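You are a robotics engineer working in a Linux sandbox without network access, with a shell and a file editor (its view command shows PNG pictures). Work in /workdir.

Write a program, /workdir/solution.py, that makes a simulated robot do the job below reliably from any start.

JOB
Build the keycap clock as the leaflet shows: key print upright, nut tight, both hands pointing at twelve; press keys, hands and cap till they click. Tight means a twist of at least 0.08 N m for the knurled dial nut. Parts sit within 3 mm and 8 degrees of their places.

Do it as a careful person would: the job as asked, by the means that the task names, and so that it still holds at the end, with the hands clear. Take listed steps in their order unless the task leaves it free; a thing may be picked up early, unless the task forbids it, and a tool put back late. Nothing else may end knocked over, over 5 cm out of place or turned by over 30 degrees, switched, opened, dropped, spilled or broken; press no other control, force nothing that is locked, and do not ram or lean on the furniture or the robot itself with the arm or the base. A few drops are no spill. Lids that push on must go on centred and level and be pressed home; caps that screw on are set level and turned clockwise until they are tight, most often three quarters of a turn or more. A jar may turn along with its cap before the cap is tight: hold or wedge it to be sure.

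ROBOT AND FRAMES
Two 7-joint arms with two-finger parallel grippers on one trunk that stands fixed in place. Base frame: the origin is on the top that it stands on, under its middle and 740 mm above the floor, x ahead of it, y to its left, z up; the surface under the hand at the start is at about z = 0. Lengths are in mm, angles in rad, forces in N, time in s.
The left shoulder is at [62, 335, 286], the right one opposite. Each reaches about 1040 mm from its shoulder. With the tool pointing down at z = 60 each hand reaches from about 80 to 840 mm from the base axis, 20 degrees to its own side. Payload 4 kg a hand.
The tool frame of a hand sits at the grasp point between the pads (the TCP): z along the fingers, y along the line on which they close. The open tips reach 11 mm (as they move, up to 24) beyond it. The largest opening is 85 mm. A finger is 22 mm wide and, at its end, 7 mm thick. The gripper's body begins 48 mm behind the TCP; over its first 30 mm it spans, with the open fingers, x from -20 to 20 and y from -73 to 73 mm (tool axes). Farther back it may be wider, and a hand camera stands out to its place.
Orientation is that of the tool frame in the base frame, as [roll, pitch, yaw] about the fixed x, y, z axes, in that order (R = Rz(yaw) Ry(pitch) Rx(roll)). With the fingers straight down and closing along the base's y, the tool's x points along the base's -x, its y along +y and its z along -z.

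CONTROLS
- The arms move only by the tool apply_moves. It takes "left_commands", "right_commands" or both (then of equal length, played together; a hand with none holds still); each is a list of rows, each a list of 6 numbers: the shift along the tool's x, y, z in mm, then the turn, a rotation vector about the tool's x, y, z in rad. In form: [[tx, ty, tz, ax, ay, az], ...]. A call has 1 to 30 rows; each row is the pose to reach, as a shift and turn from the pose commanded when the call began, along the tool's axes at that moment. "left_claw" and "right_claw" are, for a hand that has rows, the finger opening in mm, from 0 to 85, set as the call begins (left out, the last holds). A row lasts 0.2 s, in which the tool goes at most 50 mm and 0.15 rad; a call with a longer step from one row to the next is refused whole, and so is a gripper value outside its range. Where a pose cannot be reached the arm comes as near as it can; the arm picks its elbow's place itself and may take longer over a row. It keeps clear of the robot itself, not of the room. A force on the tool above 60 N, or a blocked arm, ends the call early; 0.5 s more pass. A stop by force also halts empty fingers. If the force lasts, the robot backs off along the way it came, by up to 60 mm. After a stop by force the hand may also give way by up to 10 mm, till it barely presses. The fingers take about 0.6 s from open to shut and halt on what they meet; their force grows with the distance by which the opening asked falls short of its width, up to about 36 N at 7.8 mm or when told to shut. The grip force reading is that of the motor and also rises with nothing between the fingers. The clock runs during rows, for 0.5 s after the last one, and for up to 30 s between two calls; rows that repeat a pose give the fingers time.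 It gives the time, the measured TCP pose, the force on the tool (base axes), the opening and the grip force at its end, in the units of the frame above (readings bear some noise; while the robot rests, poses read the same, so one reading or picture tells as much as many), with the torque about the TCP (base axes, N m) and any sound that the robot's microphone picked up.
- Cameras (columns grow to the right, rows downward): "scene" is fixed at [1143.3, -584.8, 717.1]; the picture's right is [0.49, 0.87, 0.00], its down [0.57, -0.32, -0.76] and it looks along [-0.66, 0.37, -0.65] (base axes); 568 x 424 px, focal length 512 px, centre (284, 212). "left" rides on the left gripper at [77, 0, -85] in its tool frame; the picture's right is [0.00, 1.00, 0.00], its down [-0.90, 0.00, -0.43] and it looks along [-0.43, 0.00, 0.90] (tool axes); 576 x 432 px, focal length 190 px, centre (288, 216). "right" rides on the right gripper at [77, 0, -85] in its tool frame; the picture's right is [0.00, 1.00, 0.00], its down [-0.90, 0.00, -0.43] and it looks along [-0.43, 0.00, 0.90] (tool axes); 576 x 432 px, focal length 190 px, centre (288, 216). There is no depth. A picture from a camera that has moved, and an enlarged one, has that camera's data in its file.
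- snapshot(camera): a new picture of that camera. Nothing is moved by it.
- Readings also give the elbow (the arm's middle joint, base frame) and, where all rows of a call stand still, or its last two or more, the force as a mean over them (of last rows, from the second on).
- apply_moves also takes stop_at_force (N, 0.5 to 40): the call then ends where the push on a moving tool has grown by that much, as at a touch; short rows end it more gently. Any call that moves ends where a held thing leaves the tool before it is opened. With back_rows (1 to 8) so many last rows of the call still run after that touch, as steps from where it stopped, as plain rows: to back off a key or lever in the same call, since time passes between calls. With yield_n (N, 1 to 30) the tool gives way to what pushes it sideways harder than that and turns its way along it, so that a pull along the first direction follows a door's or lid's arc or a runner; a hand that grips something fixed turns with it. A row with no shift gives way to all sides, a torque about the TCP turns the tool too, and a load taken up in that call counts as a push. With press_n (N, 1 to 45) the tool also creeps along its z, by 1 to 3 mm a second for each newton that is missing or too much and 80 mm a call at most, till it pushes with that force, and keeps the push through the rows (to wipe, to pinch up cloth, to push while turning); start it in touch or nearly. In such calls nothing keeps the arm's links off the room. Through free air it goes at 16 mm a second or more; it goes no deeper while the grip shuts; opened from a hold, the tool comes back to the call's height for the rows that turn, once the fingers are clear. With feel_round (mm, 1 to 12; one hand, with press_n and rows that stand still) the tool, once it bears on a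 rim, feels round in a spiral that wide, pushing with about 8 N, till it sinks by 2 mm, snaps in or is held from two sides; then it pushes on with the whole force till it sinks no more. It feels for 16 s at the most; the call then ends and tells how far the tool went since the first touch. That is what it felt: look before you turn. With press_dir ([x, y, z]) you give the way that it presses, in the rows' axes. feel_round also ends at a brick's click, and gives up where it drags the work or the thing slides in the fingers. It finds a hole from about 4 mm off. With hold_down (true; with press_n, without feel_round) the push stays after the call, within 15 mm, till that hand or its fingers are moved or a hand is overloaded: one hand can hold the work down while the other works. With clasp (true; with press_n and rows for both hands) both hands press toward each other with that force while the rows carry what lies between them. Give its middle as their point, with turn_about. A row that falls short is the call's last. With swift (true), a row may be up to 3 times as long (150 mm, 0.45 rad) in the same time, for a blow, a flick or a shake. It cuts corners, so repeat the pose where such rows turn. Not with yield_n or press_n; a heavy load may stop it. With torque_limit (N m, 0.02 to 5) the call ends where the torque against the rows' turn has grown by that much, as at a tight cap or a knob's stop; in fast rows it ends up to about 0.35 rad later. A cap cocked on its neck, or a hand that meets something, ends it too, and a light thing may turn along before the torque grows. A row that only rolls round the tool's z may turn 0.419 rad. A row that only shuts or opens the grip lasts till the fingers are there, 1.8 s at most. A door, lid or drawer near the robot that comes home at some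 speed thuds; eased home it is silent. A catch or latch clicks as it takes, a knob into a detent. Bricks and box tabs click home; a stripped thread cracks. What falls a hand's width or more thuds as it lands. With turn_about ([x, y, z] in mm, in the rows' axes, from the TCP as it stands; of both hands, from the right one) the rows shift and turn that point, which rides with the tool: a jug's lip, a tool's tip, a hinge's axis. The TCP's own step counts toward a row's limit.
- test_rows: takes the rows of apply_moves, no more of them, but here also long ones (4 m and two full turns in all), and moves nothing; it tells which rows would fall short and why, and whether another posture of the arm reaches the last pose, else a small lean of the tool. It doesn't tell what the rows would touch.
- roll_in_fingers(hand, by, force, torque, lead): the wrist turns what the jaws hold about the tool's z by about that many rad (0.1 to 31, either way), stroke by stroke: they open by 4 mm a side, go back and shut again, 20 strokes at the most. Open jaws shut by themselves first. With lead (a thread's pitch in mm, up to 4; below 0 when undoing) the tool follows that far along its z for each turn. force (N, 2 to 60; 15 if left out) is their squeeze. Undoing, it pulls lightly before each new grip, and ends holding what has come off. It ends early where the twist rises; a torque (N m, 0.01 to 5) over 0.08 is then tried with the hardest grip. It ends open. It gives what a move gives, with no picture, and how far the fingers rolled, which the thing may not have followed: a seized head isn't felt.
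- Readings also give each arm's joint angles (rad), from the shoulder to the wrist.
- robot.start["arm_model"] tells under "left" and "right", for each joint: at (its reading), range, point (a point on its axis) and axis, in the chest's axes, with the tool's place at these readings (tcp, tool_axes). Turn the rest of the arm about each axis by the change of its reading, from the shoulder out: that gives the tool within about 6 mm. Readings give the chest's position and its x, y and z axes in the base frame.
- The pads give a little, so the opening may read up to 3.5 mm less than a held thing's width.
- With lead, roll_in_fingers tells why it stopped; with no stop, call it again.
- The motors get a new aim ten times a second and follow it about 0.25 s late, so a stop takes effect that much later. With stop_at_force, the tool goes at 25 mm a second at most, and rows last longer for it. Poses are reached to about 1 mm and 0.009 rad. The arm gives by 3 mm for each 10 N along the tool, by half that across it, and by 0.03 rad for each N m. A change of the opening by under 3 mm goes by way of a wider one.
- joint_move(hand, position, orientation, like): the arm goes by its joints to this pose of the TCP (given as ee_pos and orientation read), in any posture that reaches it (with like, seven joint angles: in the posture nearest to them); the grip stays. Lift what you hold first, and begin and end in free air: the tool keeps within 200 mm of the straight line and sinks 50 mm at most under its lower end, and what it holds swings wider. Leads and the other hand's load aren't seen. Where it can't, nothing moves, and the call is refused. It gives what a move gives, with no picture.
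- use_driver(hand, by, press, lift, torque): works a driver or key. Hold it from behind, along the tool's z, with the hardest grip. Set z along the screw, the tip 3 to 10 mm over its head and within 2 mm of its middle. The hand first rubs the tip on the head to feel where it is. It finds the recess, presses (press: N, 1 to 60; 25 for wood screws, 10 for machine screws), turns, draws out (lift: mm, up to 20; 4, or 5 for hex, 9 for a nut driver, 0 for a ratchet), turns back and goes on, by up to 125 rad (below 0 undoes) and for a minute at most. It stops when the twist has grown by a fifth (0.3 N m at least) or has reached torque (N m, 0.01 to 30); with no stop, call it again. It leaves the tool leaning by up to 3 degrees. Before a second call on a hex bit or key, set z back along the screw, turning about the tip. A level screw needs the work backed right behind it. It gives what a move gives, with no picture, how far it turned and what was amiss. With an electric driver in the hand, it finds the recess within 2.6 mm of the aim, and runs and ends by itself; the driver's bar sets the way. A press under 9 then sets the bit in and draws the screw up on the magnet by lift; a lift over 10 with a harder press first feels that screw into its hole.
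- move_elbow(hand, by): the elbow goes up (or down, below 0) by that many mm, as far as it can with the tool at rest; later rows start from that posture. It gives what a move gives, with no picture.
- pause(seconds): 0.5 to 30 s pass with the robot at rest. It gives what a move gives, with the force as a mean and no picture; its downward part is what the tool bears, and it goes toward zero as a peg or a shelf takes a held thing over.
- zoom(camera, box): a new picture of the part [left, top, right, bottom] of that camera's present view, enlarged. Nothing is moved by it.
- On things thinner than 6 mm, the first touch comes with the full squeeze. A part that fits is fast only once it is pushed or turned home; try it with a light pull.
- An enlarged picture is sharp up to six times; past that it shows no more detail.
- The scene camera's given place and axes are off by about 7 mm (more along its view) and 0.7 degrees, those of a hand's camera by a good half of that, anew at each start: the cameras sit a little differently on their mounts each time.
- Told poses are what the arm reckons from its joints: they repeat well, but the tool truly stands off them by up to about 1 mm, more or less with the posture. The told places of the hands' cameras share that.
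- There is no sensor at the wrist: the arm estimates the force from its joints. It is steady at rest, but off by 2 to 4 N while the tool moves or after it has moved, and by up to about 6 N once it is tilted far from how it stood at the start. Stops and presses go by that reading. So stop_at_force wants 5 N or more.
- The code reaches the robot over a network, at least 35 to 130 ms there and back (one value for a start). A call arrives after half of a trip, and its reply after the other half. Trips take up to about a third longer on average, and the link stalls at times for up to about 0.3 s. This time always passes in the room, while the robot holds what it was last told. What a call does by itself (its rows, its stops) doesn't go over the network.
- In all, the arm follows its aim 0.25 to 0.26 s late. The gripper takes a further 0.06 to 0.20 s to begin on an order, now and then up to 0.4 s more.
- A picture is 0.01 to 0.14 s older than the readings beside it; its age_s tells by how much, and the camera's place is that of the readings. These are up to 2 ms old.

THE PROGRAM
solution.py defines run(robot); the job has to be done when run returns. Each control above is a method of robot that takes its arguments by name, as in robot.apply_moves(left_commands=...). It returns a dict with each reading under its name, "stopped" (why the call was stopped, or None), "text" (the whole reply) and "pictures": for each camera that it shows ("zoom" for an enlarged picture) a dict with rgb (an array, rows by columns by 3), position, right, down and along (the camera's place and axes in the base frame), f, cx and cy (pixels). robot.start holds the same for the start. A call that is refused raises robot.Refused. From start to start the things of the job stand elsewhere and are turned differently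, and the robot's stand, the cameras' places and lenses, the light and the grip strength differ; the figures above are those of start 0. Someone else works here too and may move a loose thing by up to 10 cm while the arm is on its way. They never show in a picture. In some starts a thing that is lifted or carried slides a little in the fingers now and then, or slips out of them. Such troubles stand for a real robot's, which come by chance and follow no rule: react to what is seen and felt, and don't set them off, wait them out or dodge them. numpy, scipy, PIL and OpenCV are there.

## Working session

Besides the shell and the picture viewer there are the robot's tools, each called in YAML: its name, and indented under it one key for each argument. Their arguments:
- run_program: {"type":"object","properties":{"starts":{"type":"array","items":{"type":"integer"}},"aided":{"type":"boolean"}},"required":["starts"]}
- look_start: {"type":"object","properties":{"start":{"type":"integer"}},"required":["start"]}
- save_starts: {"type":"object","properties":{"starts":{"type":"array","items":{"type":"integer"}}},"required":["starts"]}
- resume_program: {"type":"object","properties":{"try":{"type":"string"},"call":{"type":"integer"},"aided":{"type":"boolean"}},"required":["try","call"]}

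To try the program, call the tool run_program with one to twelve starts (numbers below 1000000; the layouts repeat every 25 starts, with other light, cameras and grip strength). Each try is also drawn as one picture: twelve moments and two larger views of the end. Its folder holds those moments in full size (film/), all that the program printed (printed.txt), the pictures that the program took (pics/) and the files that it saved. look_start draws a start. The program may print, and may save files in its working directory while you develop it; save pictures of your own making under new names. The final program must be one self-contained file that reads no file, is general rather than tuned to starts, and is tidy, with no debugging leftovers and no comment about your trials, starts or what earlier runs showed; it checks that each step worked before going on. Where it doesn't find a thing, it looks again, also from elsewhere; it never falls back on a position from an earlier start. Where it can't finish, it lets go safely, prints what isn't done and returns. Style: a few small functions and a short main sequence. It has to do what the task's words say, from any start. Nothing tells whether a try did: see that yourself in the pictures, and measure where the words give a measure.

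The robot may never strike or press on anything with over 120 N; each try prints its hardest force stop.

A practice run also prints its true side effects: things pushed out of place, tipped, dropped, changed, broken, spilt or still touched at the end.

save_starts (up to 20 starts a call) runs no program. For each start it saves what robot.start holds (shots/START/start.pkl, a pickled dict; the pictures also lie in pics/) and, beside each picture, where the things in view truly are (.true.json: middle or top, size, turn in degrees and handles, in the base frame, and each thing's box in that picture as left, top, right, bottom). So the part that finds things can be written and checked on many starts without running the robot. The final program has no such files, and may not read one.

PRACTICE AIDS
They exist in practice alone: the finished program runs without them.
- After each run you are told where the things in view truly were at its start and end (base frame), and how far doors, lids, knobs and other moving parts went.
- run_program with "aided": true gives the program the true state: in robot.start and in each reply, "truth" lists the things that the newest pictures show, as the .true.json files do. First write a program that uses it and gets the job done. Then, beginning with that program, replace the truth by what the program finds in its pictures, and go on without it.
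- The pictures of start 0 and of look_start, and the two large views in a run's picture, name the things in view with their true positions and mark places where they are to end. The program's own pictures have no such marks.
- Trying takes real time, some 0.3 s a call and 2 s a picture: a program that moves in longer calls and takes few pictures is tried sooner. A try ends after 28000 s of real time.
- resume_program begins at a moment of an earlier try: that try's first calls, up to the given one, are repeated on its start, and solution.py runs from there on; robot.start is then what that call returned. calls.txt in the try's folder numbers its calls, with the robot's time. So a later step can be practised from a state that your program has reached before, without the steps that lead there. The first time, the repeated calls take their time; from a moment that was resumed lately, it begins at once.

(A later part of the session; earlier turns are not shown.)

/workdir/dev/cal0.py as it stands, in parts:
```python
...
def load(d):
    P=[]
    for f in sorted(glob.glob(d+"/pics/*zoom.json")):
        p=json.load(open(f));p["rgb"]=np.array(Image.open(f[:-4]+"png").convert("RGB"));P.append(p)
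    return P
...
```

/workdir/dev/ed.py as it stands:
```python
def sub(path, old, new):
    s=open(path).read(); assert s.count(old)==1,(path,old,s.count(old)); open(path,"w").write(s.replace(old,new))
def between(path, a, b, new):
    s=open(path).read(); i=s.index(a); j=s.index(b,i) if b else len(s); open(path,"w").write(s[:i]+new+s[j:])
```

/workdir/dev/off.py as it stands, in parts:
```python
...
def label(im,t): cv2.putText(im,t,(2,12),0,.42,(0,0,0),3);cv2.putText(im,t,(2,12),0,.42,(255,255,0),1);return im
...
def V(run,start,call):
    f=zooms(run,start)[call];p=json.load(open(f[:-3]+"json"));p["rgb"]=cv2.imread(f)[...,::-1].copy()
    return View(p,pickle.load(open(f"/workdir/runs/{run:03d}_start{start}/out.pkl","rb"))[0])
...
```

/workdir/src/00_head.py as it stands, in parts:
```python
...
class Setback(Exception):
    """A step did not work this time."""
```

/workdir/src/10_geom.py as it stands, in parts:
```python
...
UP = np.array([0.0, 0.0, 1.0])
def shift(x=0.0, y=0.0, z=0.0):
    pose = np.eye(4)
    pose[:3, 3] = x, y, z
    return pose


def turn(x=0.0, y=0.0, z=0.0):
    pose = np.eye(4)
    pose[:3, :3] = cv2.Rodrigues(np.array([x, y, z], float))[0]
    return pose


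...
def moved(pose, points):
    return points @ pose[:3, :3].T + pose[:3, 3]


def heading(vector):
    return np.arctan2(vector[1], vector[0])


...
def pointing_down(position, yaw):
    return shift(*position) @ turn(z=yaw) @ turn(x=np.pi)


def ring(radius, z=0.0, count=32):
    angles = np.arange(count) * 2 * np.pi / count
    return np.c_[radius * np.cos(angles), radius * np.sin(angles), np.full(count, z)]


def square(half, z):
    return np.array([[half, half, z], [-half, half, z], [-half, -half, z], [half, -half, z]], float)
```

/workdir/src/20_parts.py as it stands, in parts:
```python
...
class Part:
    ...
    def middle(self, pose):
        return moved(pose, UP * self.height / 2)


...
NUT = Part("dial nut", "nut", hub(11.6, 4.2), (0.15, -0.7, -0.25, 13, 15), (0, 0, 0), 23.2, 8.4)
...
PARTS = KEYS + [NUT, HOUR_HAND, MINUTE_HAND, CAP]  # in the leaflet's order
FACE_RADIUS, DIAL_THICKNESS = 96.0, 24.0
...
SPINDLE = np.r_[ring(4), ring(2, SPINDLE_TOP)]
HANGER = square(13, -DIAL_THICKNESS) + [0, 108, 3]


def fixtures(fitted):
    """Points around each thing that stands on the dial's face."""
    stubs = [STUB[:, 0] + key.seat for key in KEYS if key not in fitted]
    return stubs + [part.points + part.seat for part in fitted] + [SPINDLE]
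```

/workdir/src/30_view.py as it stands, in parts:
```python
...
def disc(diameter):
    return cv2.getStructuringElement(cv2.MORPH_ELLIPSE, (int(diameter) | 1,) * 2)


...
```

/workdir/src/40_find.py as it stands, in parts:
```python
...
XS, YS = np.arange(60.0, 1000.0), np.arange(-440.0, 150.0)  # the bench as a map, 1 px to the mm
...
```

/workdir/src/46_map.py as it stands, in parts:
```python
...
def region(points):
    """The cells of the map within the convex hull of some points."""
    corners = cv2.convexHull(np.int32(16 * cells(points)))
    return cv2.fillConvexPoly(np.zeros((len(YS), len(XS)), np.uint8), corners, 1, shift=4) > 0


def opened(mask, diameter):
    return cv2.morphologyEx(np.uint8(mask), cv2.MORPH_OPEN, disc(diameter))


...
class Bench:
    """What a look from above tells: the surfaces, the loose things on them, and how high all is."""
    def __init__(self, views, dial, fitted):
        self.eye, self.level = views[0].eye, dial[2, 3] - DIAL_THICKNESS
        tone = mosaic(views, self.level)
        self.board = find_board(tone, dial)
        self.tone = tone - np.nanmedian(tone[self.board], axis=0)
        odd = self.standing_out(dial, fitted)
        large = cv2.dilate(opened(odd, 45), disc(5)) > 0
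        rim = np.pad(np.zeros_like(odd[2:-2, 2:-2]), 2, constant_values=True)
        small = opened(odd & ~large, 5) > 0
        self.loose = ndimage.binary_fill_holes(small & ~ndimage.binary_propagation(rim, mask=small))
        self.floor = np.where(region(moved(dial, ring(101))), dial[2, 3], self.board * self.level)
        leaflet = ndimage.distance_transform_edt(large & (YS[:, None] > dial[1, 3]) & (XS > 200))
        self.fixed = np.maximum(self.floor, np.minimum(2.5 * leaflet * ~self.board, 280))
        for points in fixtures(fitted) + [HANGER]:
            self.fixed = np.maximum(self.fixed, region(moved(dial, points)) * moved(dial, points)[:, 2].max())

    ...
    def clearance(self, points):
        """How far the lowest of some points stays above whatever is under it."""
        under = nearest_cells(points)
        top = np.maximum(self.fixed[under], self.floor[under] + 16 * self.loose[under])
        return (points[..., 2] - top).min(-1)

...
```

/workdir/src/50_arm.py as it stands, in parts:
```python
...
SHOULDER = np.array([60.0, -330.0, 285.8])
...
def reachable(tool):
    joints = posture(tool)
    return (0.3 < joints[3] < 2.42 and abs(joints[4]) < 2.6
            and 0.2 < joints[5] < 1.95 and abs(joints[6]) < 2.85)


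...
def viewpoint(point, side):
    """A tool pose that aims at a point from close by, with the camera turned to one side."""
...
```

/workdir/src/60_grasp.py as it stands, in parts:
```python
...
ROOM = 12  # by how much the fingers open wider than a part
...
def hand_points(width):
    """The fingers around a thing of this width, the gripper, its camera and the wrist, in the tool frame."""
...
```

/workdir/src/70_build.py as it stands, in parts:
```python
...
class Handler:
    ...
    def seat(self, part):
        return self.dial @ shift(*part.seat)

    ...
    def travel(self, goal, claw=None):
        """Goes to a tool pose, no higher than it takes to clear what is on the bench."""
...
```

```bash
cd /workdir && cat src/50_arm.py src/60_grasp.py
```

```text
# ---------------------------------------------------------------- the arm

SHOULDER = np.array([60.0, -330.0, 285.8])
UPPER_ARM, FOREARM, WRIST_TO_TCP = 420.8, 314.3, 309.5
TIP = 24.3  # how far the nearly shut fingers reach beyond the TCP


def posture(tool):
    """Joint angles for a tool pose, with the elbow straight up."""
    wrist = tool[:3, 3] - WRIST_TO_TCP * tool[:3, 2] - SHOULDER
    reach = np.clip(norm(wrist), UPPER_ARM - FOREARM + 1, UPPER_ARM + FOREARM - 0.1)
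    elbow = np.arccos((reach**2 - UPPER_ARM**2 - FOREARM**2) / (2 * UPPER_ARM * FOREARM))
    lift = np.arccos(wrist[2] / norm(wrist)) - np.arcsin(FOREARM * np.sin(elbow) / reach)
    rest = (turn(z=heading(wrist)) @ turn(y=lift + elbow)).T @ tool
    return np.array([heading(wrist), lift, 0.0, elbow, -heading(rest[:, 2]),
                     np.arccos(np.clip(rest[2, 2], -1, 1)), heading(rest[2])])


def reachable(tool):
    joints = posture(tool)
    return (0.3 < joints[3] < 2.42 and abs(joints[4]) < 2.6
            and 0.2 < joints[5] < 1.95 and abs(joints[6]) < 2.85)


def path(start, goal):
    """Poses along a straight line, turning the way that keeps the joints off their ends."""
    first, last = posture(start), posture(goal)
    count = int(max(norm(goal[:3, 3] - start[:3, 3]) / 40, abs(last - first).max() / 0.14)) + 1
    while True:
        poses = []
        for share in np.linspace(0, 1, count + 1):
            q = first + share * (last - first)
            poses.append(shift(*(start + share * (goal - start))[:3, 3]) @ turn(z=q[0])
                         @ turn(y=q[1] + q[3]) @ turn(z=-q[4]) @ turn(y=q[5]) @ turn(z=np.pi - q[6]))
        if all(norm(as_row(inv(a) @ b)[3:]) < 0.145 for a, b in zip(poses, poses[1:])):
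            return poses[1:]
        count += 1


def viewpoint(point, side):
    """A tool pose that aims at a point from close by, with the camera turned to one side."""
    for lean in sorted(np.arange(-0.9, 0.91, 0.05), key=abs):
        tool = shift(*point) @ turn(z=heading(point - SHOULDER)) @ turn(y=lean) @ pointing_down(85 * UP, side)
        if reachable(tool):
            return tool
    raise Setback("it lies out of reach")


class Arm:
    """The right arm with its gripper and camera."""

    def __init__(self, robot):
        self.robot, self.reply = robot, robot.start
        self.aim = self.tool
        first = robot.start["pictures"]["right"]
        self.wide = View(first)
        self.mount = inv(self.tool) @ self.wide.pose
        self.mount_error = np.eye(4)
        self.clicked = False

    @property
    def tool(self):
        rotation = Rotation.from_euler("xyz", self.reply["right_orientation"])
        return step(np.r_[self.reply["right_ee_pos"], rotation.as_rotvec()])

    @property
    def width(self):
        return self.reply["right_width"]

    def call(self, control, **arguments):
        try:
            self.reply = control(**arguments)
        except self.robot.Refused as refusal:
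            raise Setback(refusal) from refusal
        self.clicked |= "snap" in self.reply["text"].partition("heard:")[2]

    def play(self, poses, claw=None, **options):
        """One call of apply_moves through poses of the base frame."""
        if claw is not None:
            options["right_claw"] = float(claw)
        rows = [as_row(inv(self.aim) @ pose).tolist() for pose in poses]
        self.call(self.robot.apply_moves, right_commands=rows, **options)
        miss = as_row(inv(poses[-1]) @ self.tool)
        arrived = not self.reply["stopped"] and "press_n" not in options and norm(miss[:3]) < 2
        self.aim = poses[-1] @ step(miss * (0.3 if arrived and norm(miss[3:]) < 0.02 else 1))

    def move(self, goal, claw=None, **options):
        poses = path(self.aim, goal) + [goal]
        for first in range(0, len(poses), 20):
            self.play(poses[first:first + 20], claw, **options)
            if self.reply["stopped"]:
                raise Setback(self.reply["stopped"])
        if norm((goal - self.tool)[:3, 3]) > 1.5:
            self.play(path(self.aim, goal)[:3], claw, **options)
        miss = as_row(inv(goal) @ self.tool)
        if norm(miss[:3]) > 4 or norm(miss[3:]) > 0.05:
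            raise Setback("the arm fell short of its goal")

    def rise(self, height):
        if self.aim[2, 3] < height:
            self.move(shift(z=height - self.aim[2, 3]) @ self.aim)

    def straighten(self, goal):
        """Goes by the joints to a pose in free air, with the elbow up."""
        orientation = Rotation.from_matrix(goal[:3, :3]).as_euler("xyz")
        self.call(self.robot.joint_move, hand="right", position=goal[:3, 3].tolist(),
                  orientation=orientation.tolist(), like=posture(goal).tolist())
        self.aim = self.tool if self.reply["stopped"] else goal

    def roll(self, angle, **options):
        """Turns the tool about its own axis, clockwise as seen from above."""
        rows = [[0, 0, 0, 0, 0, a] for a in np.linspace(0, angle, int(angle / 0.4) + 2)[1:].tolist()]
        self.call(self.robot.apply_moves, right_commands=rows + rows[-1:], **options)
        self.aim = self.tool

    def set_claw(self, claw):
        self.play([self.aim], claw)

    def shut_on(self, width):
        self.set_claw(0)
        if not -5 < self.width - width < 1.5:
            raise Setback("the fingers did not close on it as expected")

    def press(self, *forces):
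        """Presses with one force after the other, till there is a click."""
        for force in forces:
            if not self.clicked:
                self.play([self.aim] * 6, press_n=force)

    def look(self, point, zoom):
        """An enlarged picture around a point."""
        size = np.array(self.wide.rgb.shape[1::-1])
        half = size / (2 * zoom)
        seen = moved(self.wide.pose @ inv(self.tool @ self.mount @ self.mount_error), np.asarray(point))
        middle = np.clip(self.wide.project(seen), half, size - half)
        box = np.r_[middle - half, middle + half].round().astype(int).tolist()
        return View(self.robot.zoom(camera="right", box=box)["pictures"]["zoom"], self.mount_error)



# ---------------------------------------------------------------- planning grips

ROOM = 12  # by how much the fingers open wider than a part


def block(xs, ys, zs, spacing):
    """Points through a box with these bounds, and through its mirror image on the tool's other side."""
    axes = [np.linspace(low, high, int((high - low) / spacing + 1.99)) for low, high in (xs, ys, zs)]
    points = np.array(list(product(*axes)))
    return np.r_[points, points * [1, -1, 1]]


@cache
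def hand_points(width):
    """The fingers around a thing of this width, the gripper, its camera and the wrist, in the tool frame."""
    shut, wide = width / 2, (width + ROOM) / 2
    return np.r_[block((-11, 11), (shut, wide + 7), (TIP - 12, TIP), 3.7),
                 block((-11, 11), (shut, wide + 14), (TIP - 30, TIP - 16), 7.4),
                 block((-14, 14), (shut, wide + 28), (-35, TIP - 40), 14),
                 block((-20, 20), (7, 73), (-78, -48), 20),
                 block((40, 100), (8, 25), (-110, -70), 20),
                 np.concatenate([ring(46, z, 12) for z in range(-320, -70, 30)])]


def firmness(part, grips):
    """The share of the part's flank that lies between the pads; its foot counts most."""
    half = 7 if part.kind == "key" else 3
    flank = np.array(list(product(np.linspace(-half, half, 7), [0], np.arange(1.5, part.height), [1])))
    x, _, z, _ = np.moveaxis(inv(grips) @ flank.T, 1, 0)
    return np.average((abs(x) < 11) & (z < TIP), axis=1, weights=np.exp(-flank[:, 2] / 8))


def ways_to_grip(part, pose, bench):
    """Tool poses in the part's frame that are in reach and touch nothing else, each with its merit."""
    sides = {"key": range(0, 360, 90), "hand": (90, 270)}.get(part.kind, range(0, 360, 15))
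    depths = np.array([shift(z=part.height / 2 - 1.2 - TIP + extra) for extra in np.arange(-8, 3.1, 0.5)])
    for side, pitch, across in product(np.radians(sides), np.radians(range(-180, 180, 5)), range(-6, 7, 3)):
        flank = pose @ turn(z=side)
        grips = pointing_down(UP * part.height / 2, 0) @ turn(y=pitch) @ shift(across) @ depths
        tools = flank @ grips
        if tools[0, 2, 2] > -0.57 or not (reachable(tools[-1]) and reachable(shift(z=60) @ tools[0])):
            continue
        fingers = moved(tools[0], hand_points(part.width)) + (tools - tools[0])[:, None, :3, 3]
        below_foot = np.maximum(1 - (grips @ [0, 0, TIP, 1])[:, 2] + 11 * abs(np.sin(pitch)), 0)
        merit = firmness(part, grips) - 0.05 * below_foot * (abs(pitch) < 1.3) - 9 * (bench.clearance(fingers) < 1)
        if merit.max() > 0.05:
            worth = merit.max() - 5 * max(0.35 - merit.max(), 0) - 0.8 * abs(pitch) - 0.005 * abs(across)
            yield turn(z=side) @ grips[merit.argmax()], worth


def seat_for(part, grip, dial):
    """The part's pose on the dial; a round one is turned to suit the wrist."""
    seat = dial @ shift(*part.seat)
    if part.kind in ("nut", "cap"):
        seat = seat @ turn(z=heading(seat[:3, 3] - SHOULDER) - heading((seat @ grip)[:, 0]))
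    return seat


def fits_on(part, grip, dial, bench):
    """Whether the part can go straight onto its seat with this grip."""
    tool = seat_for(part, grip, dial) @ grip
    return (grip[2, 2] < -0.99 and grip[2, 3] < TIP + 3.5 and reachable(tool)
            and bench.clearance(moved(shift(z=45) @ tool, hand_points(part.width))) > 0)


def choose_grip(part, pose, dial, bench):
    """The tool's pose for the best grip, in the base frame and in the frame of the held part.

    Best is a grip that fits on at once and faces the dial, then the most upright one. Where there is
    no room for a square grip, the fingers come askew and turn the part as they shut.
    """
    middle, options = shift(*part.middle(pose)), []
    for skew in (0, 0.17, 0.35, 0.6):
        for axis in np.r_[np.eye(3), -np.eye(3)] if skew else [UP]:
            turned = middle @ turn(*skew * axis) @ inv(middle) @ pose
            for grip, merit in ways_to_grip(part, turned, bench):
                seat = seat_for(part, grip, dial)
                facing = (dial - seat)[:3, 3] @ (seat @ grip)[:3, 0] / 80
                merit += fits_on(part, grip, dial, bench) * (0.5 + 0.02 * facing)
                options.append((merit - skew - 0.003 * abs(posture(turned @ grip)[6]), turned @ grip, grip))
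        if any(firmness(part, grip[None]) > 0.35 for _, _, grip in options):
            break
    if not options:
        raise Setback("there is no room to grip it")
    return max(options, key=itemgetter(0))[1:]


def ways_to_set_down(part, grip, spot, bench):
    """Tool poses that leave a held part on the spot, each with its cost: upright, or else on its side."""
    body, room = np.r_[hand_points(part.width), moved(inv(grip), part.points)], bench.room()
    for yaw, pitch in product(np.radians(range(0, 360, 15)), np.radians(range(-55, 56, 5))):
        tool = pointing_down(spot, yaw) @ turn(y=pitch) @ shift(*-part.middle(inv(grip)))
        tool = shift(z=0.8 - bench.clearance(moved(tool, body))) @ tool
        pose = tool @ inv(grip)
        points, cost = moved(pose, part.points), tilt(pose)
        if cost > 0.8 and part.kind != "hand":
            cost = 1.2 + abs(cost - 1.75) + pose[:2, 2] @ (spot - SHOULDER)[:2] / 10000
        fall, crowding = points[:, 2].min() - spot[2], max(20 - room[nearest_cells(points)].min(), 0)
        if fall < 12 and reachable(tool) and reachable(shift(z=60) @ tool):
            yield tool, cost + 0.05 * fall + 0.02 * crowding + 0.01 * abs(posture(tool)[4:]).sum()
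```

```bash
cd /workdir && cat src/70_build.py; cat dev/harness.py
```

```text
# ---------------------------------------------------------------- fetching parts

LOOKOUTS = [(520, -175, 380), (450, -215, 360), (590, -215, 360)]
TRIES = 12


class Handler:
    """Keeps track of the bench, and finds, takes and lays down parts."""

    def __init__(self, robot):
        self.arm = Arm(robot)
        self.dial = self.bench = None
        self.fitted = []  # the parts that are on the dial
        self.held = self.grip = None  # the part in the fingers, and the tool's pose in its frame
        self.tried = []  # where the present part was looked for in vain
        self.attempt = 0

    def carries(self):
        return self.held is not None and self.arm.width > 6 and not self.arm.clicked

    def persist(self, action, *arguments):
        """Tries a step till it works. After a setback the fingers keep only a part that they carry."""
        for self.attempt in range(TRIES):
            try:
                if self.attempt and not self.carries():
                    self.release()
                return action(*arguments)
            except Setback:
                if self.attempt == TRIES - 1:
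                    raise

    def seat(self, part):
        return self.dial @ shift(*part.seat)

    def lookout(self):
        return pointing_down(LOOKOUTS[self.attempt % len(LOOKOUTS)], -np.pi / 2)

    def travel(self, goal, claw=None):
        """Goes to a tool pose, no higher than it takes to clear what is on the bench."""
        start, body = self.arm.aim, hand_points(round(self.arm.width))
        if self.held:
            body = np.r_[body, moved(inv(self.grip), self.held.points)]
        level = max(pose[2, 3] + 12 - self.bench.clearance(moved(pose, body)) for pose in path(start, goal))
        over = [shift(z=level - pose[2, 3]) @ pose for pose in (start, goal) if pose[2, 3] < level]
        for pose in over + [goal]:
            self.arm.move(pose, claw)

    def calibrate_camera(self):
        """Looks at the dial from several sides to learn how the camera sits on its mount."""
        self.arm.straighten(self.lookout())
        middle, views = spot_dial(self.arm.look([520, -180, 35], 1.8), 35)[:3, 3], []
        for yaw, pitch in zip((-1.6, -1.6, 0, 1.6, 1.6), (-0.4, 0.45, 0, 0.45, -0.4)):
            aimed = pointing_down(middle, heading(middle - SHOULDER) + yaw) @ turn(y=pitch)
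            self.arm.move(aimed @ shift(-10, 0, -105))
            views.append(self.arm.look(middle, 1.7))
            middle = spot_face(views[-1], 35)
        self.arm.mount_error, self.dial = calibrate(views, 35)

    def survey(self):
        """Looks over the whole bench from above."""
        self.arm.rise(140)
        self.arm.move(self.lookout(), None if self.held else 85)
        self.arm.straighten(self.lookout())
        views = [self.arm.look([x, -200, 15], 2) for x in (520, 230, 810)]
        self.dial = find_dial(self.dial, views[0], self.fitted)
        self.bench = Bench(views, self.dial, self.fitted)

    def likeliest_place(self, part):
        """Where something looks most like the part; it may also lie loose on its own seat."""
        options = [(place, np.log1p(((looks - part.looks) / [0.08, 0.08, 0.2, 1.7, 6]) ** 2).sum())
                   for place, looks in self.bench.things()]
        options.append((part.middle(self.seat(part)), 6))
        return min(options, key=lambda o: o[1] + 3 * sum(norm(o[0] - old) < 10 for old in self.tried))[0]

    def inspect(self, part, near):
        """Looks closely at a place from two sides. Gives the pose of the part that lies there."""
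        views, sides = [], np.array([-1.5, 1.5]) + (0, 0.9, -0.9)[len(self.tried) % 3]
        self.tried.append(near)
        for side in sorted(sides, key=lambda side: abs(side - posture(self.arm.aim)[6])):
            self.travel(viewpoint(near, side), part.width + ROOM)
            views.append(self.arm.look(near, 4.5))
        pose, score = search_pose(part, near, views)
        taken = [other.middle(self.seat(other)) for other in self.fitted]
        if score < 0.58 or any(norm(part.middle(pose) - place) < 6 for place in taken):
            raise Setback("it was not found")
        pose = settled(part, pose, self.bench.floor[nearest_cells(pose[:3, 3])])
        if part.kind == "key" and tilt(pose) < 0.8:
            pose = print_upright(part, pose, views)
        self.tried.pop()
        return pose

    def pick(self, part, pose, tool, grip):
        """Grips a part, after a last look whether it is still there."""
        self.travel(tool @ shift(z=-28), part.width + ROOM)
        view, level = self.arm.look(part.middle(pose), 4), shift(*pose[:3, 3])
        seen, score = fit_turned(reframed(part.shape, inv(level) @ pose), level, [0], [view], free=(0, 1))
        if score < 0.35 or norm(seen - level) > 3:
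            raise Setback("it is no longer where it was seen")
        self.arm.move(seen @ inv(level) @ tool, stop_at_force=12)
        self.arm.shut_on(part.width)
        self.held, self.grip = part, grip

    def release(self):
        """Opens the fingers a little and draws them back."""
        self.arm.set_claw(min(self.arm.width + ROOM, 85))
        self.held = None
        self.arm.move(self.arm.aim @ shift(z=-35))

    def set_down(self):
        """Lays the held part on a free spot, as upright as the grip allows. Gives its new place."""
        spot = self.bench.free_spot(self.arm.aim[:3, 3])
        ways = list(ways_to_set_down(self.held, self.grip, spot, self.bench))
        if not ways:
            raise Setback("there is no room to set it down")
        tool = min(ways, key=itemgetter(1))[0]
        self.travel(shift(z=15) @ tool)
        self.arm.play([tool], stop_at_force=8)
        self.release()
        return spot + 6 * UP

    def fetch(self, part):
        """Takes the part squarely from above, first laying it down anew as often as that takes."""
        self.survey()
        if self.held:
            self.set_down()
            self.survey()
        near = self.likeliest_place(part)
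        for _ in range(6):
            pose = self.inspect(part, near)
            self.bench.take_away(part, pose)
            tool, grip = choose_grip(part, pose, self.dial, self.bench)
            self.pick(part, pose, tool, grip)
            squarely = tilt(pose) < 0.01 and np.allclose(pose @ grip, tool)
            if squarely and fits_on(part, grip, self.dial, self.bench):
                return
            near = self.set_down()
        raise Setback("it would not stand upright")

    def leave(self):
        """Lays down whatever is carried and takes the hand clear."""
        with suppress(Setback):
            if self.carries():
                self.set_down()
        with suppress(Setback):
            self.release()
            self.arm.rise(200)


# ---------------------------------------------------------------- building

TIGHT = 0.08  # N m


class Builder(Handler):
    """Puts parts on the dial and makes them fast."""

    def home(self):
        """The tool's pose with the held part on its seat."""
        return seat_for(self.held, self.grip, self.dial) @ self.grip

    def look_at(self, part, pose):
        """Looks closely at the dial and at a part on or over it. Gives the part's pose and a score."""
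        views = [self.arm.look(self.dial[:3, 3], 1.2), self.arm.look(moved(pose, part.points.mean(0)), 3.3)]
        self.dial = track_dial(self.dial, views, self.fitted)
        angles = np.arange(-0.8, 0.81, 0.05) if part.kind == "hand" else [0]
        return fit_turned(part.shape, pose, angles, views[1:], free=(0, 1, 5))

    def confirm(self, part):
        """Looks whether the part sits in its place."""
        pose, score = self.look_at(part, self.seat(part))
        miss = as_row(inv(self.seat(part)) @ pose)
        if score < 0.4 or norm(miss[:2]) > 2.5 or (part.kind in ("key", "hand") and abs(miss[5]) > 0.12):
            raise Setback("it does not sit in its place")

    def line_up(self, part, height):
        """Brings the held part right over its seat, minding how a hand has turned in the fingers."""
        for _ in range(4):
            expected = self.arm.tool @ inv(self.grip)
            pose, score = self.look_at(part, expected)
            turned = heading((inv(expected) @ pose)[:, 0]) if part.kind == "hand" else 0
            if not self.carries() or (part.kind == "hand" and score < 0.55):
                raise Setback("it has slipped")
            self.grip = turn(z=-turned) @ self.grip
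            if abs(turned) > 0.3:
                raise Setback("it has turned too far in the fingers")
            goal = shift(z=height) @ self.home()
            self.arm.play([goal @ turn(z=-turned * share) for share in (0.67, 0.33, 0, 0)], stop_at_force=6)
            if abs(turned) < 0.03:
                return
        raise Setback("it could not be lined up")

    def lower(self, part):
        """Lowers the held part in stages till it bears on something. Gives the gap left to its seat."""
        over = 20 if part.kind == "key" else SPINDLE_TOP + 12 - part.seat[2]
        heights = [over] + {"nut": [THREAD + 2], "hand": [7, 3]}.get(part.kind, [3])
        self.travel(shift(z=over) @ self.home())
        for height, next_height in pairwise(heights):
            self.line_up(part, height)
            self.arm.play([shift(z=next_height) @ self.home()], stop_at_force=6)
        self.arm.press(5, 6.5)
        gap = self.arm.tool[2, 3] - self.home()[2, 3]
        if part.seat[2] + gap > SPINDLE_TOP - 2:
            raise Setback("it missed the spindle")
        return gap

    def press_from_above(self, part):
        """Presses a part that lies on its seat home with the fingertips."""
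        top = pointing_down(moved(self.seat(part), (part.height + TIP) * UP), heading(self.arm.aim[:, 0]))
        self.arm.move(shift(z=18) @ top, 9 if part.kind == "hand" else 2)
        self.arm.play([shift(z=3) @ top], stop_at_force=6)
        self.arm.press(5, 8, 11, 14, 18)
        self.arm.play([shift(z=25) @ top] * 2)
        self.arm.set_claw(part.width + ROOM)
        if not self.arm.clicked:
            raise Setback("it did not click")

    def press_on(self, part):
        """Fetches a part and presses it home, no harder than it takes to click."""
        if not self.arm.clicked:
            self.fetch(part)
            if self.lower(part) < 2.5:
                self.arm.press(9, 11, 14)
            self.release()
        if not self.arm.clicked:
            self.confirm(part)
            self.press_from_above(part)

    def set_on_thread(self, nut):
        self.fetch(nut)
        gap = self.lower(nut)
        self.release()
        pose, score = self.look_at(nut, self.dial @ shift(z=THREAD))
        if gap > THREAD + 5 or score < 0.4 or norm((pose - self.dial)[:2, 3]) > 1.5:
            raise Setback("it did not reach its thread")

    def turn_nut(self, strokes, press):
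        """One stroke, long while the nut is far from the end. Tells whether the dial turned along."""
        turns = sum(angle for angle, _ in strokes) / (2 * np.pi)
        if self.arm.width > NUT.width + 1 or posture(self.arm.tool)[6] < -2.4:
            place = moved(self.dial, (TIP + 2 + max(THREAD - turns, 0)) * UP)
            self.arm.set_claw(NUT.width + ROOM)
            self.arm.move(pointing_down(place, heading(place - SHOULDER) + 2.75), stop_at_force=12)
            self.arm.shut_on(NUT.width)
        angle = min(max(2 * np.pi * (THREAD - 0.5 - turns), 0.25), posture(self.arm.tool)[6] + 2.75)
        self.arm.roll(angle, press_n=press)
        strokes.append((angle, self.arm.reply["right_moment"][2]))
        before, view = self.dial, self.arm.look(self.dial[:3, 3], 1.2)
        self.dial = track_dial(before, [view], self.fitted, np.arange(0, -0.3, -0.07))
        return heading((inv(before) @ self.dial)[:, 0]) < -0.05

    def tighten_nut(self, strokes):
        """Turns the nut till the whole dial turns along, or till the fingers slip on it with a hard twist."""
        self.approach_again(NUT)
        dragged = 0
        while len(strokes) < 90:
            dragged = dragged + 1 if self.turn_nut(strokes, 3 + 3 * dragged) else 0
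            angles, twists = np.transpose(strokes)
            past_end = np.cumsum(angles) > 2 * np.pi * THREAD
            slips = past_end.sum() > 15 and twists[-12:].mean() - twists[~past_end].mean() > 1.5 * TIGHT
            if dragged + past_end[-1] > 1 or slips:
                return self.release()
        raise Setback("it did not get tight")

    def approach_again(self, part):
        """After a setback: finds the dial anew and comes to a fitted part from another side."""
        if self.attempt:
            self.survey()
            self.travel(viewpoint(part.middle(self.seat(part)), self.attempt % 5 - 2), part.width + ROOM)

    def check(self, part):
        self.approach_again(part)
        self.confirm(part)

    def fit(self, part):
        self.persist(self.set_on_thread if part is NUT else self.press_on, part)
        self.fitted.append(part)
        self.tried.clear()
        if part is NUT:
            self.persist(self.tighten_nut, [])
        self.arm.clicked = False
        self.persist(self.check, part)


def park_left_arm(robot):
    """Lifts the left hand and takes it to its own side, out of the way."""
    axes = Rotation.from_euler("xyz", robot.start["left_orientation"]).inv()
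    aside = max(250 - robot.start["left_ee_pos"][1], 0)
    way = np.r_[np.linspace([0, 0, 25], [0, 0, 100], 4), np.linspace([0, 0, 100], [0, aside, 100], 10)]
    robot.apply_moves(left_commands=np.c_[axes.apply(way), 0 * way].tolist())


def run(robot):
    builder, to_do = Builder(robot), list(PARTS)
    try:
        park_left_arm(robot)
        builder.persist(builder.calibrate_camera)
        while to_do:
            builder.fit(to_do[0])
            to_do.pop(0)
    except (Setback, robot.Refused) as trouble:
        print(f"Not done: {', '.join(part.name for part in to_do)} ({trouble}).")
    builder.leave()

# ================================================================ DEV HARNESS
import pickle as _pk, time as _time, traceback as _tb
np.set_printoptions(precision=2, suppress=True, linewidth=220)
_log=open("log.txt","w");_t0=_time.time();_out=[]
def L(*a): print("%4.0f #%d"%(_time.time()-_t0,Proxy.n),*a,file=_log,flush=True)
def P(p): return "[%.1f %.1f %.1f | yaw %.1f tilt %.1f]"%(*p[:3,3],np.degrees(heading(p[:,0])),np.degrees(tilt(p)))
class Proxy:
    n=0;truth=None
    def __init__(s,r): s.r=r;s.start=r.start;s.Refused=r.Refused
    def __getattr__(s,name):
        def call(**kw):
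            r=getattr(s.r,name)(**kw);Proxy.n+=1
            if name=="zoom": Proxy.truth=r.get("truth")
            if "right_ee_pos" in r:
                extra=[l for l in r["text"].split("\n") if not l.startswith(("t:","left_","right_","chest","right joints allow","left joints allow")) and l!=r["stopped"]]
                o={k:v for k,v in kw.items() if k not in("right_commands","left_commands","position","orientation","like","hand")}
                L("    .",name[:5],len(kw.get("right_commands",[])),o,"t",r["t"],r["right_ee_pos"],"F",r["right_ft_force"],"M",r["right_moment"][2],"w",r["right_width"],"q",r["right_joint angles"],"STOP "+r["stopped"] if r["stopped"] else "","TEXT %s"%extra if extra else "")
            return r
        return call
def _show(v):
    if isinstance(v,np.ndarray): return P(v) if v.shape==(4,4) else str(v) if v.size<8 else "-"
    if isinstance(v,Part): return v.name
    if isinstance(v,(tuple,list)): return "("+",".join(map(_show,v))+")"
    if isinstance(v,(float,np.floating)): return "%.2f"%v
    return str(v) if isinstance(v,(int,str,bool,np.bool_,type(None))) else "-"
def _wrap(owner,name):
    f=owner[name] if isinstance(owner,dict) else getattr(owner,name)
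    def g(*a,**k):
        try: r=f(*a,**k)
        except Setback as e:
            if not hasattr(e,"told"): e.told=1;L("SETBACK in",name,_show(a),e)
            raise
        L(" ",name,_show(a),"->",_show(r));return r
    owner.__setitem__(name,g) if isinstance(owner,dict) else setattr(owner,name,g)
for _n in ("calibrate","search_pose","choose_grip"): _wrap(globals(),_n)
for _n in dir(Builder):
    if not _n.startswith("_") and _n not in("travel","persist","lookout","seat","look_at","carries","home") and callable(getattr(Builder,_n)): _wrap(Builder,_n)
_fe=fit_edges;_ft=fit_turned
def fit_edges(*a,**k): return _fit(_fe,*a,**k)
def fit_turned(*a,**k): return _fit(_ft,*a,**k)
def _fit(f,shape,pose,*a,**k):
    import sys
    p,s=f(shape,pose,*a,**k);who=sys._getframe(2).f_code.co_name
    if who=="look_at": who=sys._getframe(3).f_code.co_name
    if who not in("calibrate","search_pose","fit_turned","<listcomp>"):
        t=min(Proxy.truth,key=lambda t:norm(np.array(t["centre"])-moved(p,(shape[:,0].min(0)+shape[:,0].max(0))/2))+100*(("round" in t["name"])!=(who=="track_dial"))) if Proxy.truth else None
        L("   fit",who,P(p),"%.2f"%s,"d",as_row(inv(pose)@p),"" if t is None else (t["centre"],t["yaw"],t["tilt"]))
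        _out.append((Proxy.n,who,pose,p,s))
    return p,s
_run=run;_bi=Builder.__init__
def _init(s,r): _bi(s,r);Proxy.b=s
Builder.__init__=_init
def run(robot):
    try: globals().get("main",_run)(Proxy(robot))
    except BaseException: L(_tb.format_exc());raise
    finally: _pk.dump((Proxy.b.arm.mount_error,_out),open("out.pkl","wb"));L("END")
```

```bash
cd /workdir; cat dev/off.py dev/ed.py sm lg; ls runs | tail -30; ls shots | head -40; nproc
```

```text
import glob,pickle,sys,time
exec("".join(open(f).read() for f in sorted(glob.glob("/workdir/src/*.py"))))
sys.path.insert(0,"/workdir"); from mont import mont
np.set_printoptions(precision=2,suppress=True,linewidth=200)
def mk(d,old=False,m=np.eye(4)):
    v=View.__new__(View);v.__dict__.update(d)
    if isinstance(v.rgb,bytes): v.rgb=cv2.imdecode(np.frombuffer(v.rgb,np.uint8),1)
    v.pose=v.pose@m;v.eye=v.pose[:3,3]
    if old: v.centre=v.centre-.5
    return v
def draw(view,solids,pose,size=200,extra=None,margin=1.4):
    uv=visible_edges(solids,pose,view)[1];uv=uv[view.covers(uv)]
    if not len(uv): return cv2.resize(view.rgb,(size,size))
    c=(uv.min(0)+uv.max(0))/2;k=size/margin/np.ptp(uv,axis=0).max()
    im=view.rgb.copy()
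    if extra is not None: cv2.polylines(im,[cv2.convexHull(extra.astype(np.int32))],True,(255,0,255))
    im=cv2.warpAffine(im,np.array([[k,0,size/2-k*c[0]],[0,k,size/2-k*c[1]]]),(size,size),flags=cv2.INTER_CUBIC)
    for u in (uv-c)*k+size/2: cv2.circle(im,tuple(int(round(a)) for a in u),0,(0,255,255),-1)
    return im
def label(im,t): cv2.putText(im,t,(2,12),0,.42,(0,0,0),3);cv2.putText(im,t,(2,12),0,.42,(255,255,0),1);return im
import json,re
def zooms(run,start):
    d=f"/workdir/runs/{run:03d}_start{start}"
    calls=[int(l.split()[0]) for l in open(d+"/calls.txt") if l.rstrip().endswith("zoom")]
    files=sorted(glob.glob(d+"/pics/*_zoom.png"),key=lambda f:int(f.split("/")[-1].split("_")[0]))
    return dict(zip(calls[-len(files):],files))
def V(run,start,call):
    f=zooms(run,start)[call];p=json.load(open(f[:-3]+"json"));p["rgb"]=cv2.imread(f)[...,::-1].copy()
    return View(p,pickle.load(open(f"/workdir/runs/{run:03d}_start{start}/out.pkl","rb"))[0])
def P(p): return "[%.1f %.1f %.1f | yaw %.1f tilt %.1f]"%(*p[:3,3],np.degrees(heading(p[:,0])),np.degrees(tilt(p)))
def sub(path, old, new):
    s=open(path).read(); assert s.count(old)==1,(path,old,s.count(old)); open(path,"w").write(s.replace(old,new))
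def between(path, a, b, new):
    s=open(path).read(); i=s.index(a); j=s.index(b,i) if b else len(s); open(path,"w").write(s[:i]+new+s[j:])
#!/bin/bash
# sm RUN : setbacks and sounds for each start
for d in runs/$1_start*; do echo "== ${d##*_} $(cat $d/printed.txt) strokes $(grep -c " turn_nut" $d/log.txt) top $(grep -c " press_from_above" $d/log.txt) lay $(grep -c "  set_down" $d/log.txt)" $(grep -o "TEXT.*" $d/log.txt | sort | uniq -c | sed "s/TEXT//; s/heard: //" | cut -c1-100); grep -E "SETB|Error" $d/log.txt | sed -E 's/^ *[0-9]+ //; s/\[[^]]*\]//g; s/SETBACK in/!/; s/stopped in row.*left the tool.*/LEFT/; s/\(\(.*\)\)//' | cut -c1-120; done
#!/bin/bash
# lg RUN START FROM TO [q]  : log lines by call number
awk -v a=$3 -v b=$4 '{n=substr($2,2)+0} n>=a&&n<=b' runs/$1_start$2/log.txt | grep -v -E "\) -> None$" | if [ -z "$5" ]; then sed 's/ q \[[^]]*\]//'; else cat; fi | sed -E "s/^ *[0-9]+ //; s/ +/ /g; s/'right_claw': /c/; s/'stop_at_force': /sf/; s/'press_n': /p/; s/\. apply //; s/\(-,/(/" | cut -c1-${W:-210}
012_start1
012_start11
012_start2
012_start3
012_start6
012_start8
013_start1
014_start3
015_start0
015_start11
015_start2
015_start3
015_start6
015_start8
016_start0
016_start11
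016_start2
016_start3
016_start6
016_start8
017_start11
018_start11
018_start36
018_start6
019_start1
019_start10
019_start4
019_start5
019_start7
019_start9
0
1
10
11
2
3
4
5
6
7
8
9
2
```

View /workdir/start0/pics/000_scene.png

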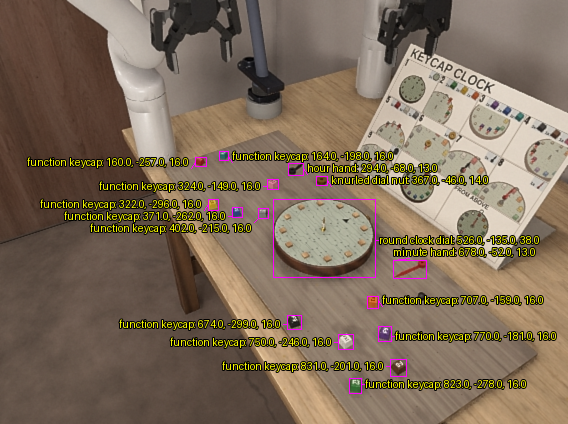

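```bash
cd /workdir && cat > dev/t6.py <<'EOF'
exec(open("/workdir/dev/off.py").read())
def first_survey(run,start,which=0):
    log=open(f"runs/{run:03d}_start{start}/log.txt").read().split("\n")
    calls=[int(l.split()[1][1:]) for l in log if " survey (" in l and "SETB" not in l]
    n=calls[which]
    views=[V(run,start,c) for c in (n-2,n-1,n)]
    out=pickle.load(open(f"runs/{run:03d}_start{start}/out.pkl","rb"))[1]
    dial=[o[3] for o in out if o[1]=="track_dial" and o[0]==n][-1]
    nfit=sum(1 for l in log if l[5:] and " fit (" in l and int(l.split()[1][1:])<n)
    return views,dial,PARTS[:nfit]
if __name__=="__main__":
    ims=[]
    for run,start in [(19,1),(19,4),(19,5),(19,7),(19,9),(19,10),(16,0),(16,2),(16,3),(16,6),(16,8),(16,11)]:
        views,dial,fitted=first_survey(run,start)
        b=Bench(views,dial,fitted)
        im=np.nan_to_num(np.clip(128+b.tone[...,2]*90,0,255)).astype(np.uint8)
        im=np.dstack([im]*3)
        im[b.fixed>45,0]=255; im[b.loose,1]=255; im[b.board,2]=200
        ims.append(label(cv2.resize(im[::-1].copy(),None,fx=.5,fy=.5,interpolation=cv2.INTER_AREA),str(start)))
    cv2.imwrite("tmp/b.png",np.vstack([np.hstack(ims[i:i+3]) for i in range(0,12,3)])[...,::-1])
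EOF
python dev/t6.py
```

```text
(no output)
```

View /workdir/tmp/b.png

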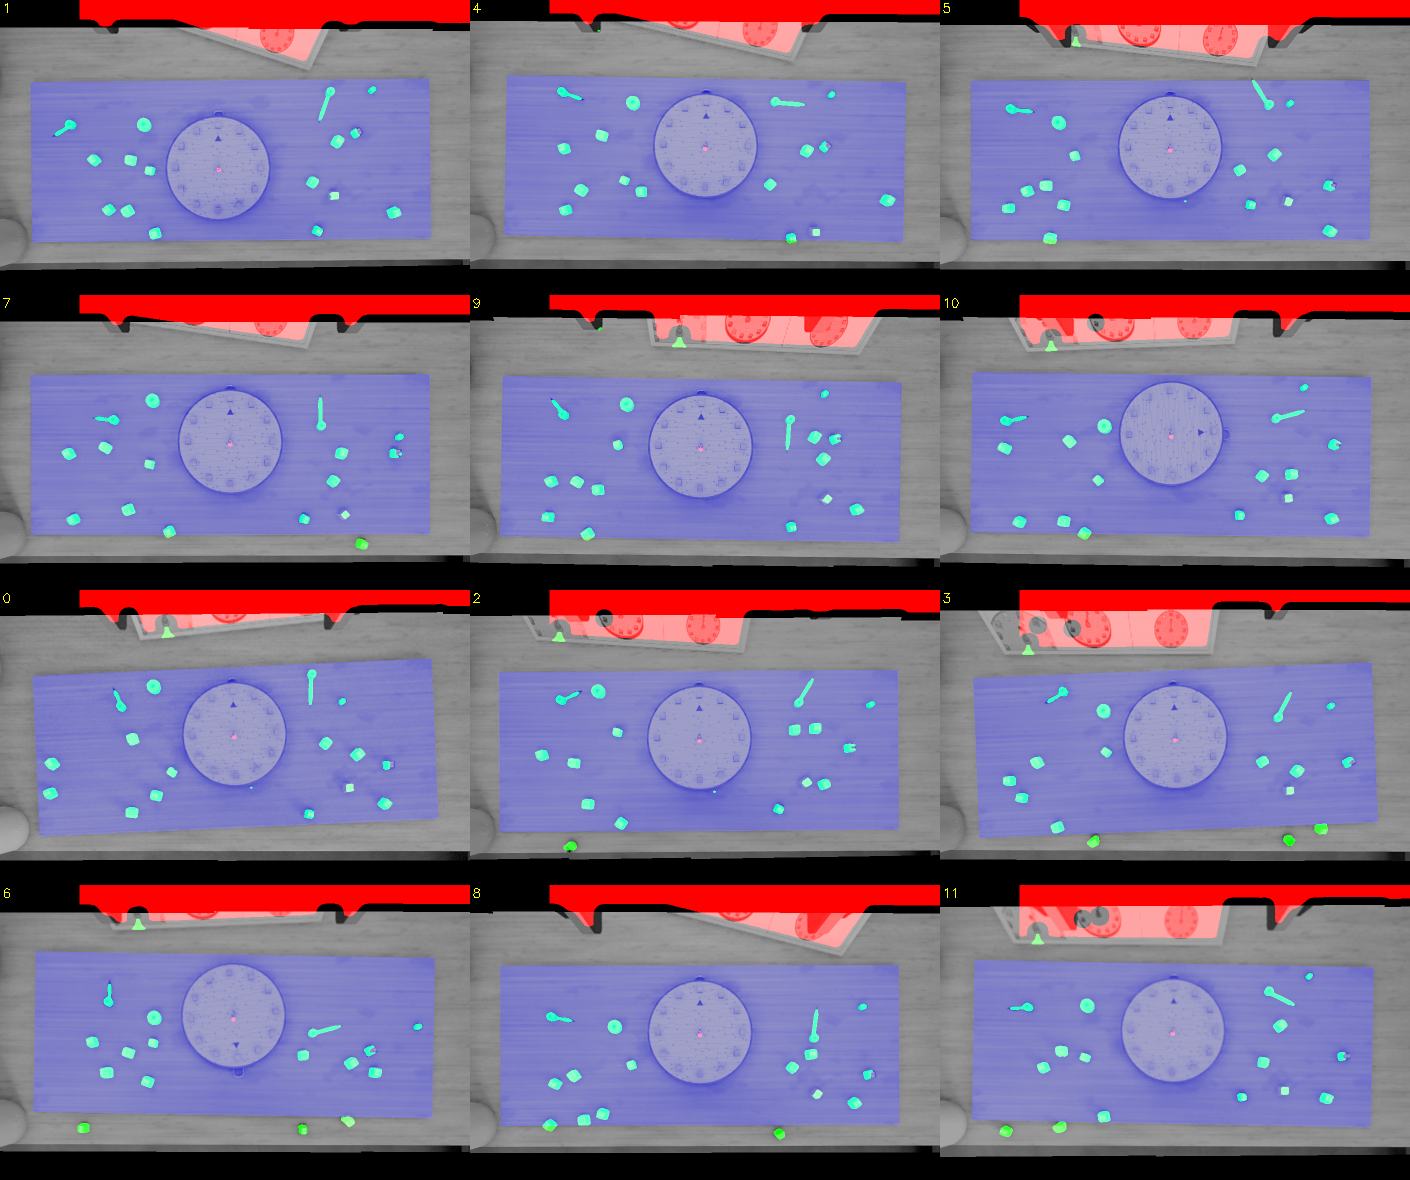

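```bash
cd /workdir && PYTHONPATH=dev python - <<'EOF'
from ed import *
between("src/46_map.py","        large = cv2.dilate(opened(odd, 45)","        for points in fixtures(fitted) + [HANGER]:",
'''        large = cv2.dilate(opened(odd, 45), disc(5)) > 0
        behind = (YS[:, None] > dial[1, 3]) & (XS > 160) & ~self.board
        leaflet = np.logical_or.accumulate(ndimage.binary_propagation(large & behind, mask=odd & behind))
        rim = np.pad(np.zeros_like(odd[2:-2, 2:-2]), 2, constant_values=True)
        small = opened(odd & ~large & ~leaflet, 5) > 0
        self.loose = ndimage.binary_fill_holes(small & ~ndimage.binary_propagation(rim, mask=small))
        self.floor = np.where(region(moved(dial, ring(101))), dial[2, 3], self.board * self.level)
        self.fixed = np.maximum(self.floor, np.minimum(LEAFLET_SLOPE * leaflet.cumsum(0), LEAFLET_HEIGHT))
''')
sub("src/20_parts.py","HANGER = square(13, -DIAL_THICKNESS) + [0, 108, 3]\n","HANGER = square(13, -DIAL_THICKNESS) + [0, 108, 3]\nLEAFLET_SLOPE, LEAFLET_HEIGHT = 2.2, 280  # it stands behind the board and leans back\n")
between("src/50_arm.py","def viewpoint(point, side):","class Arm:","")
s=open("src/60_grasp.py").read()
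s=s.replace('''def firmness(part, grips):''','''def viewpoint(point, side, bench):
    """A tool pose that aims at a point from close by, with the camera turned to one side."""
    outward = shift(*point) @ turn(z=heading(point - SHOULDER))
    for lean in sorted(product(np.linspace(-0.4, 0.4, 5), np.linspace(-0.9, 0.9, 37)), key=norm):
        tool = outward @ turn(*lean) @ pointing_down(85 * UP, side)
        if reachable(tool) and bench.clearance(moved(tool, hand_points(NUT.width))) > 3:
            return tool
    raise Setback("it lies out of reach")


def firmness(part, grips):''')
open("src/60_grasp.py","w").write(s)
sub("src/70_build.py","viewpoint(near, side)","viewpoint(near, side, self.bench)")
sub("src/70_build.py","            self.travel(viewpoint(part.middle(self.seat(part)), self.attempt % 5 - 2), part.width + ROOM)",
"            side = self.attempt % 5 - 2\n            self.travel(viewpoint(part.middle(self.seat(part)), side, self.bench), part.width + ROOM)")
EOF
python dev/t6.py
```

```text
(no output)
```

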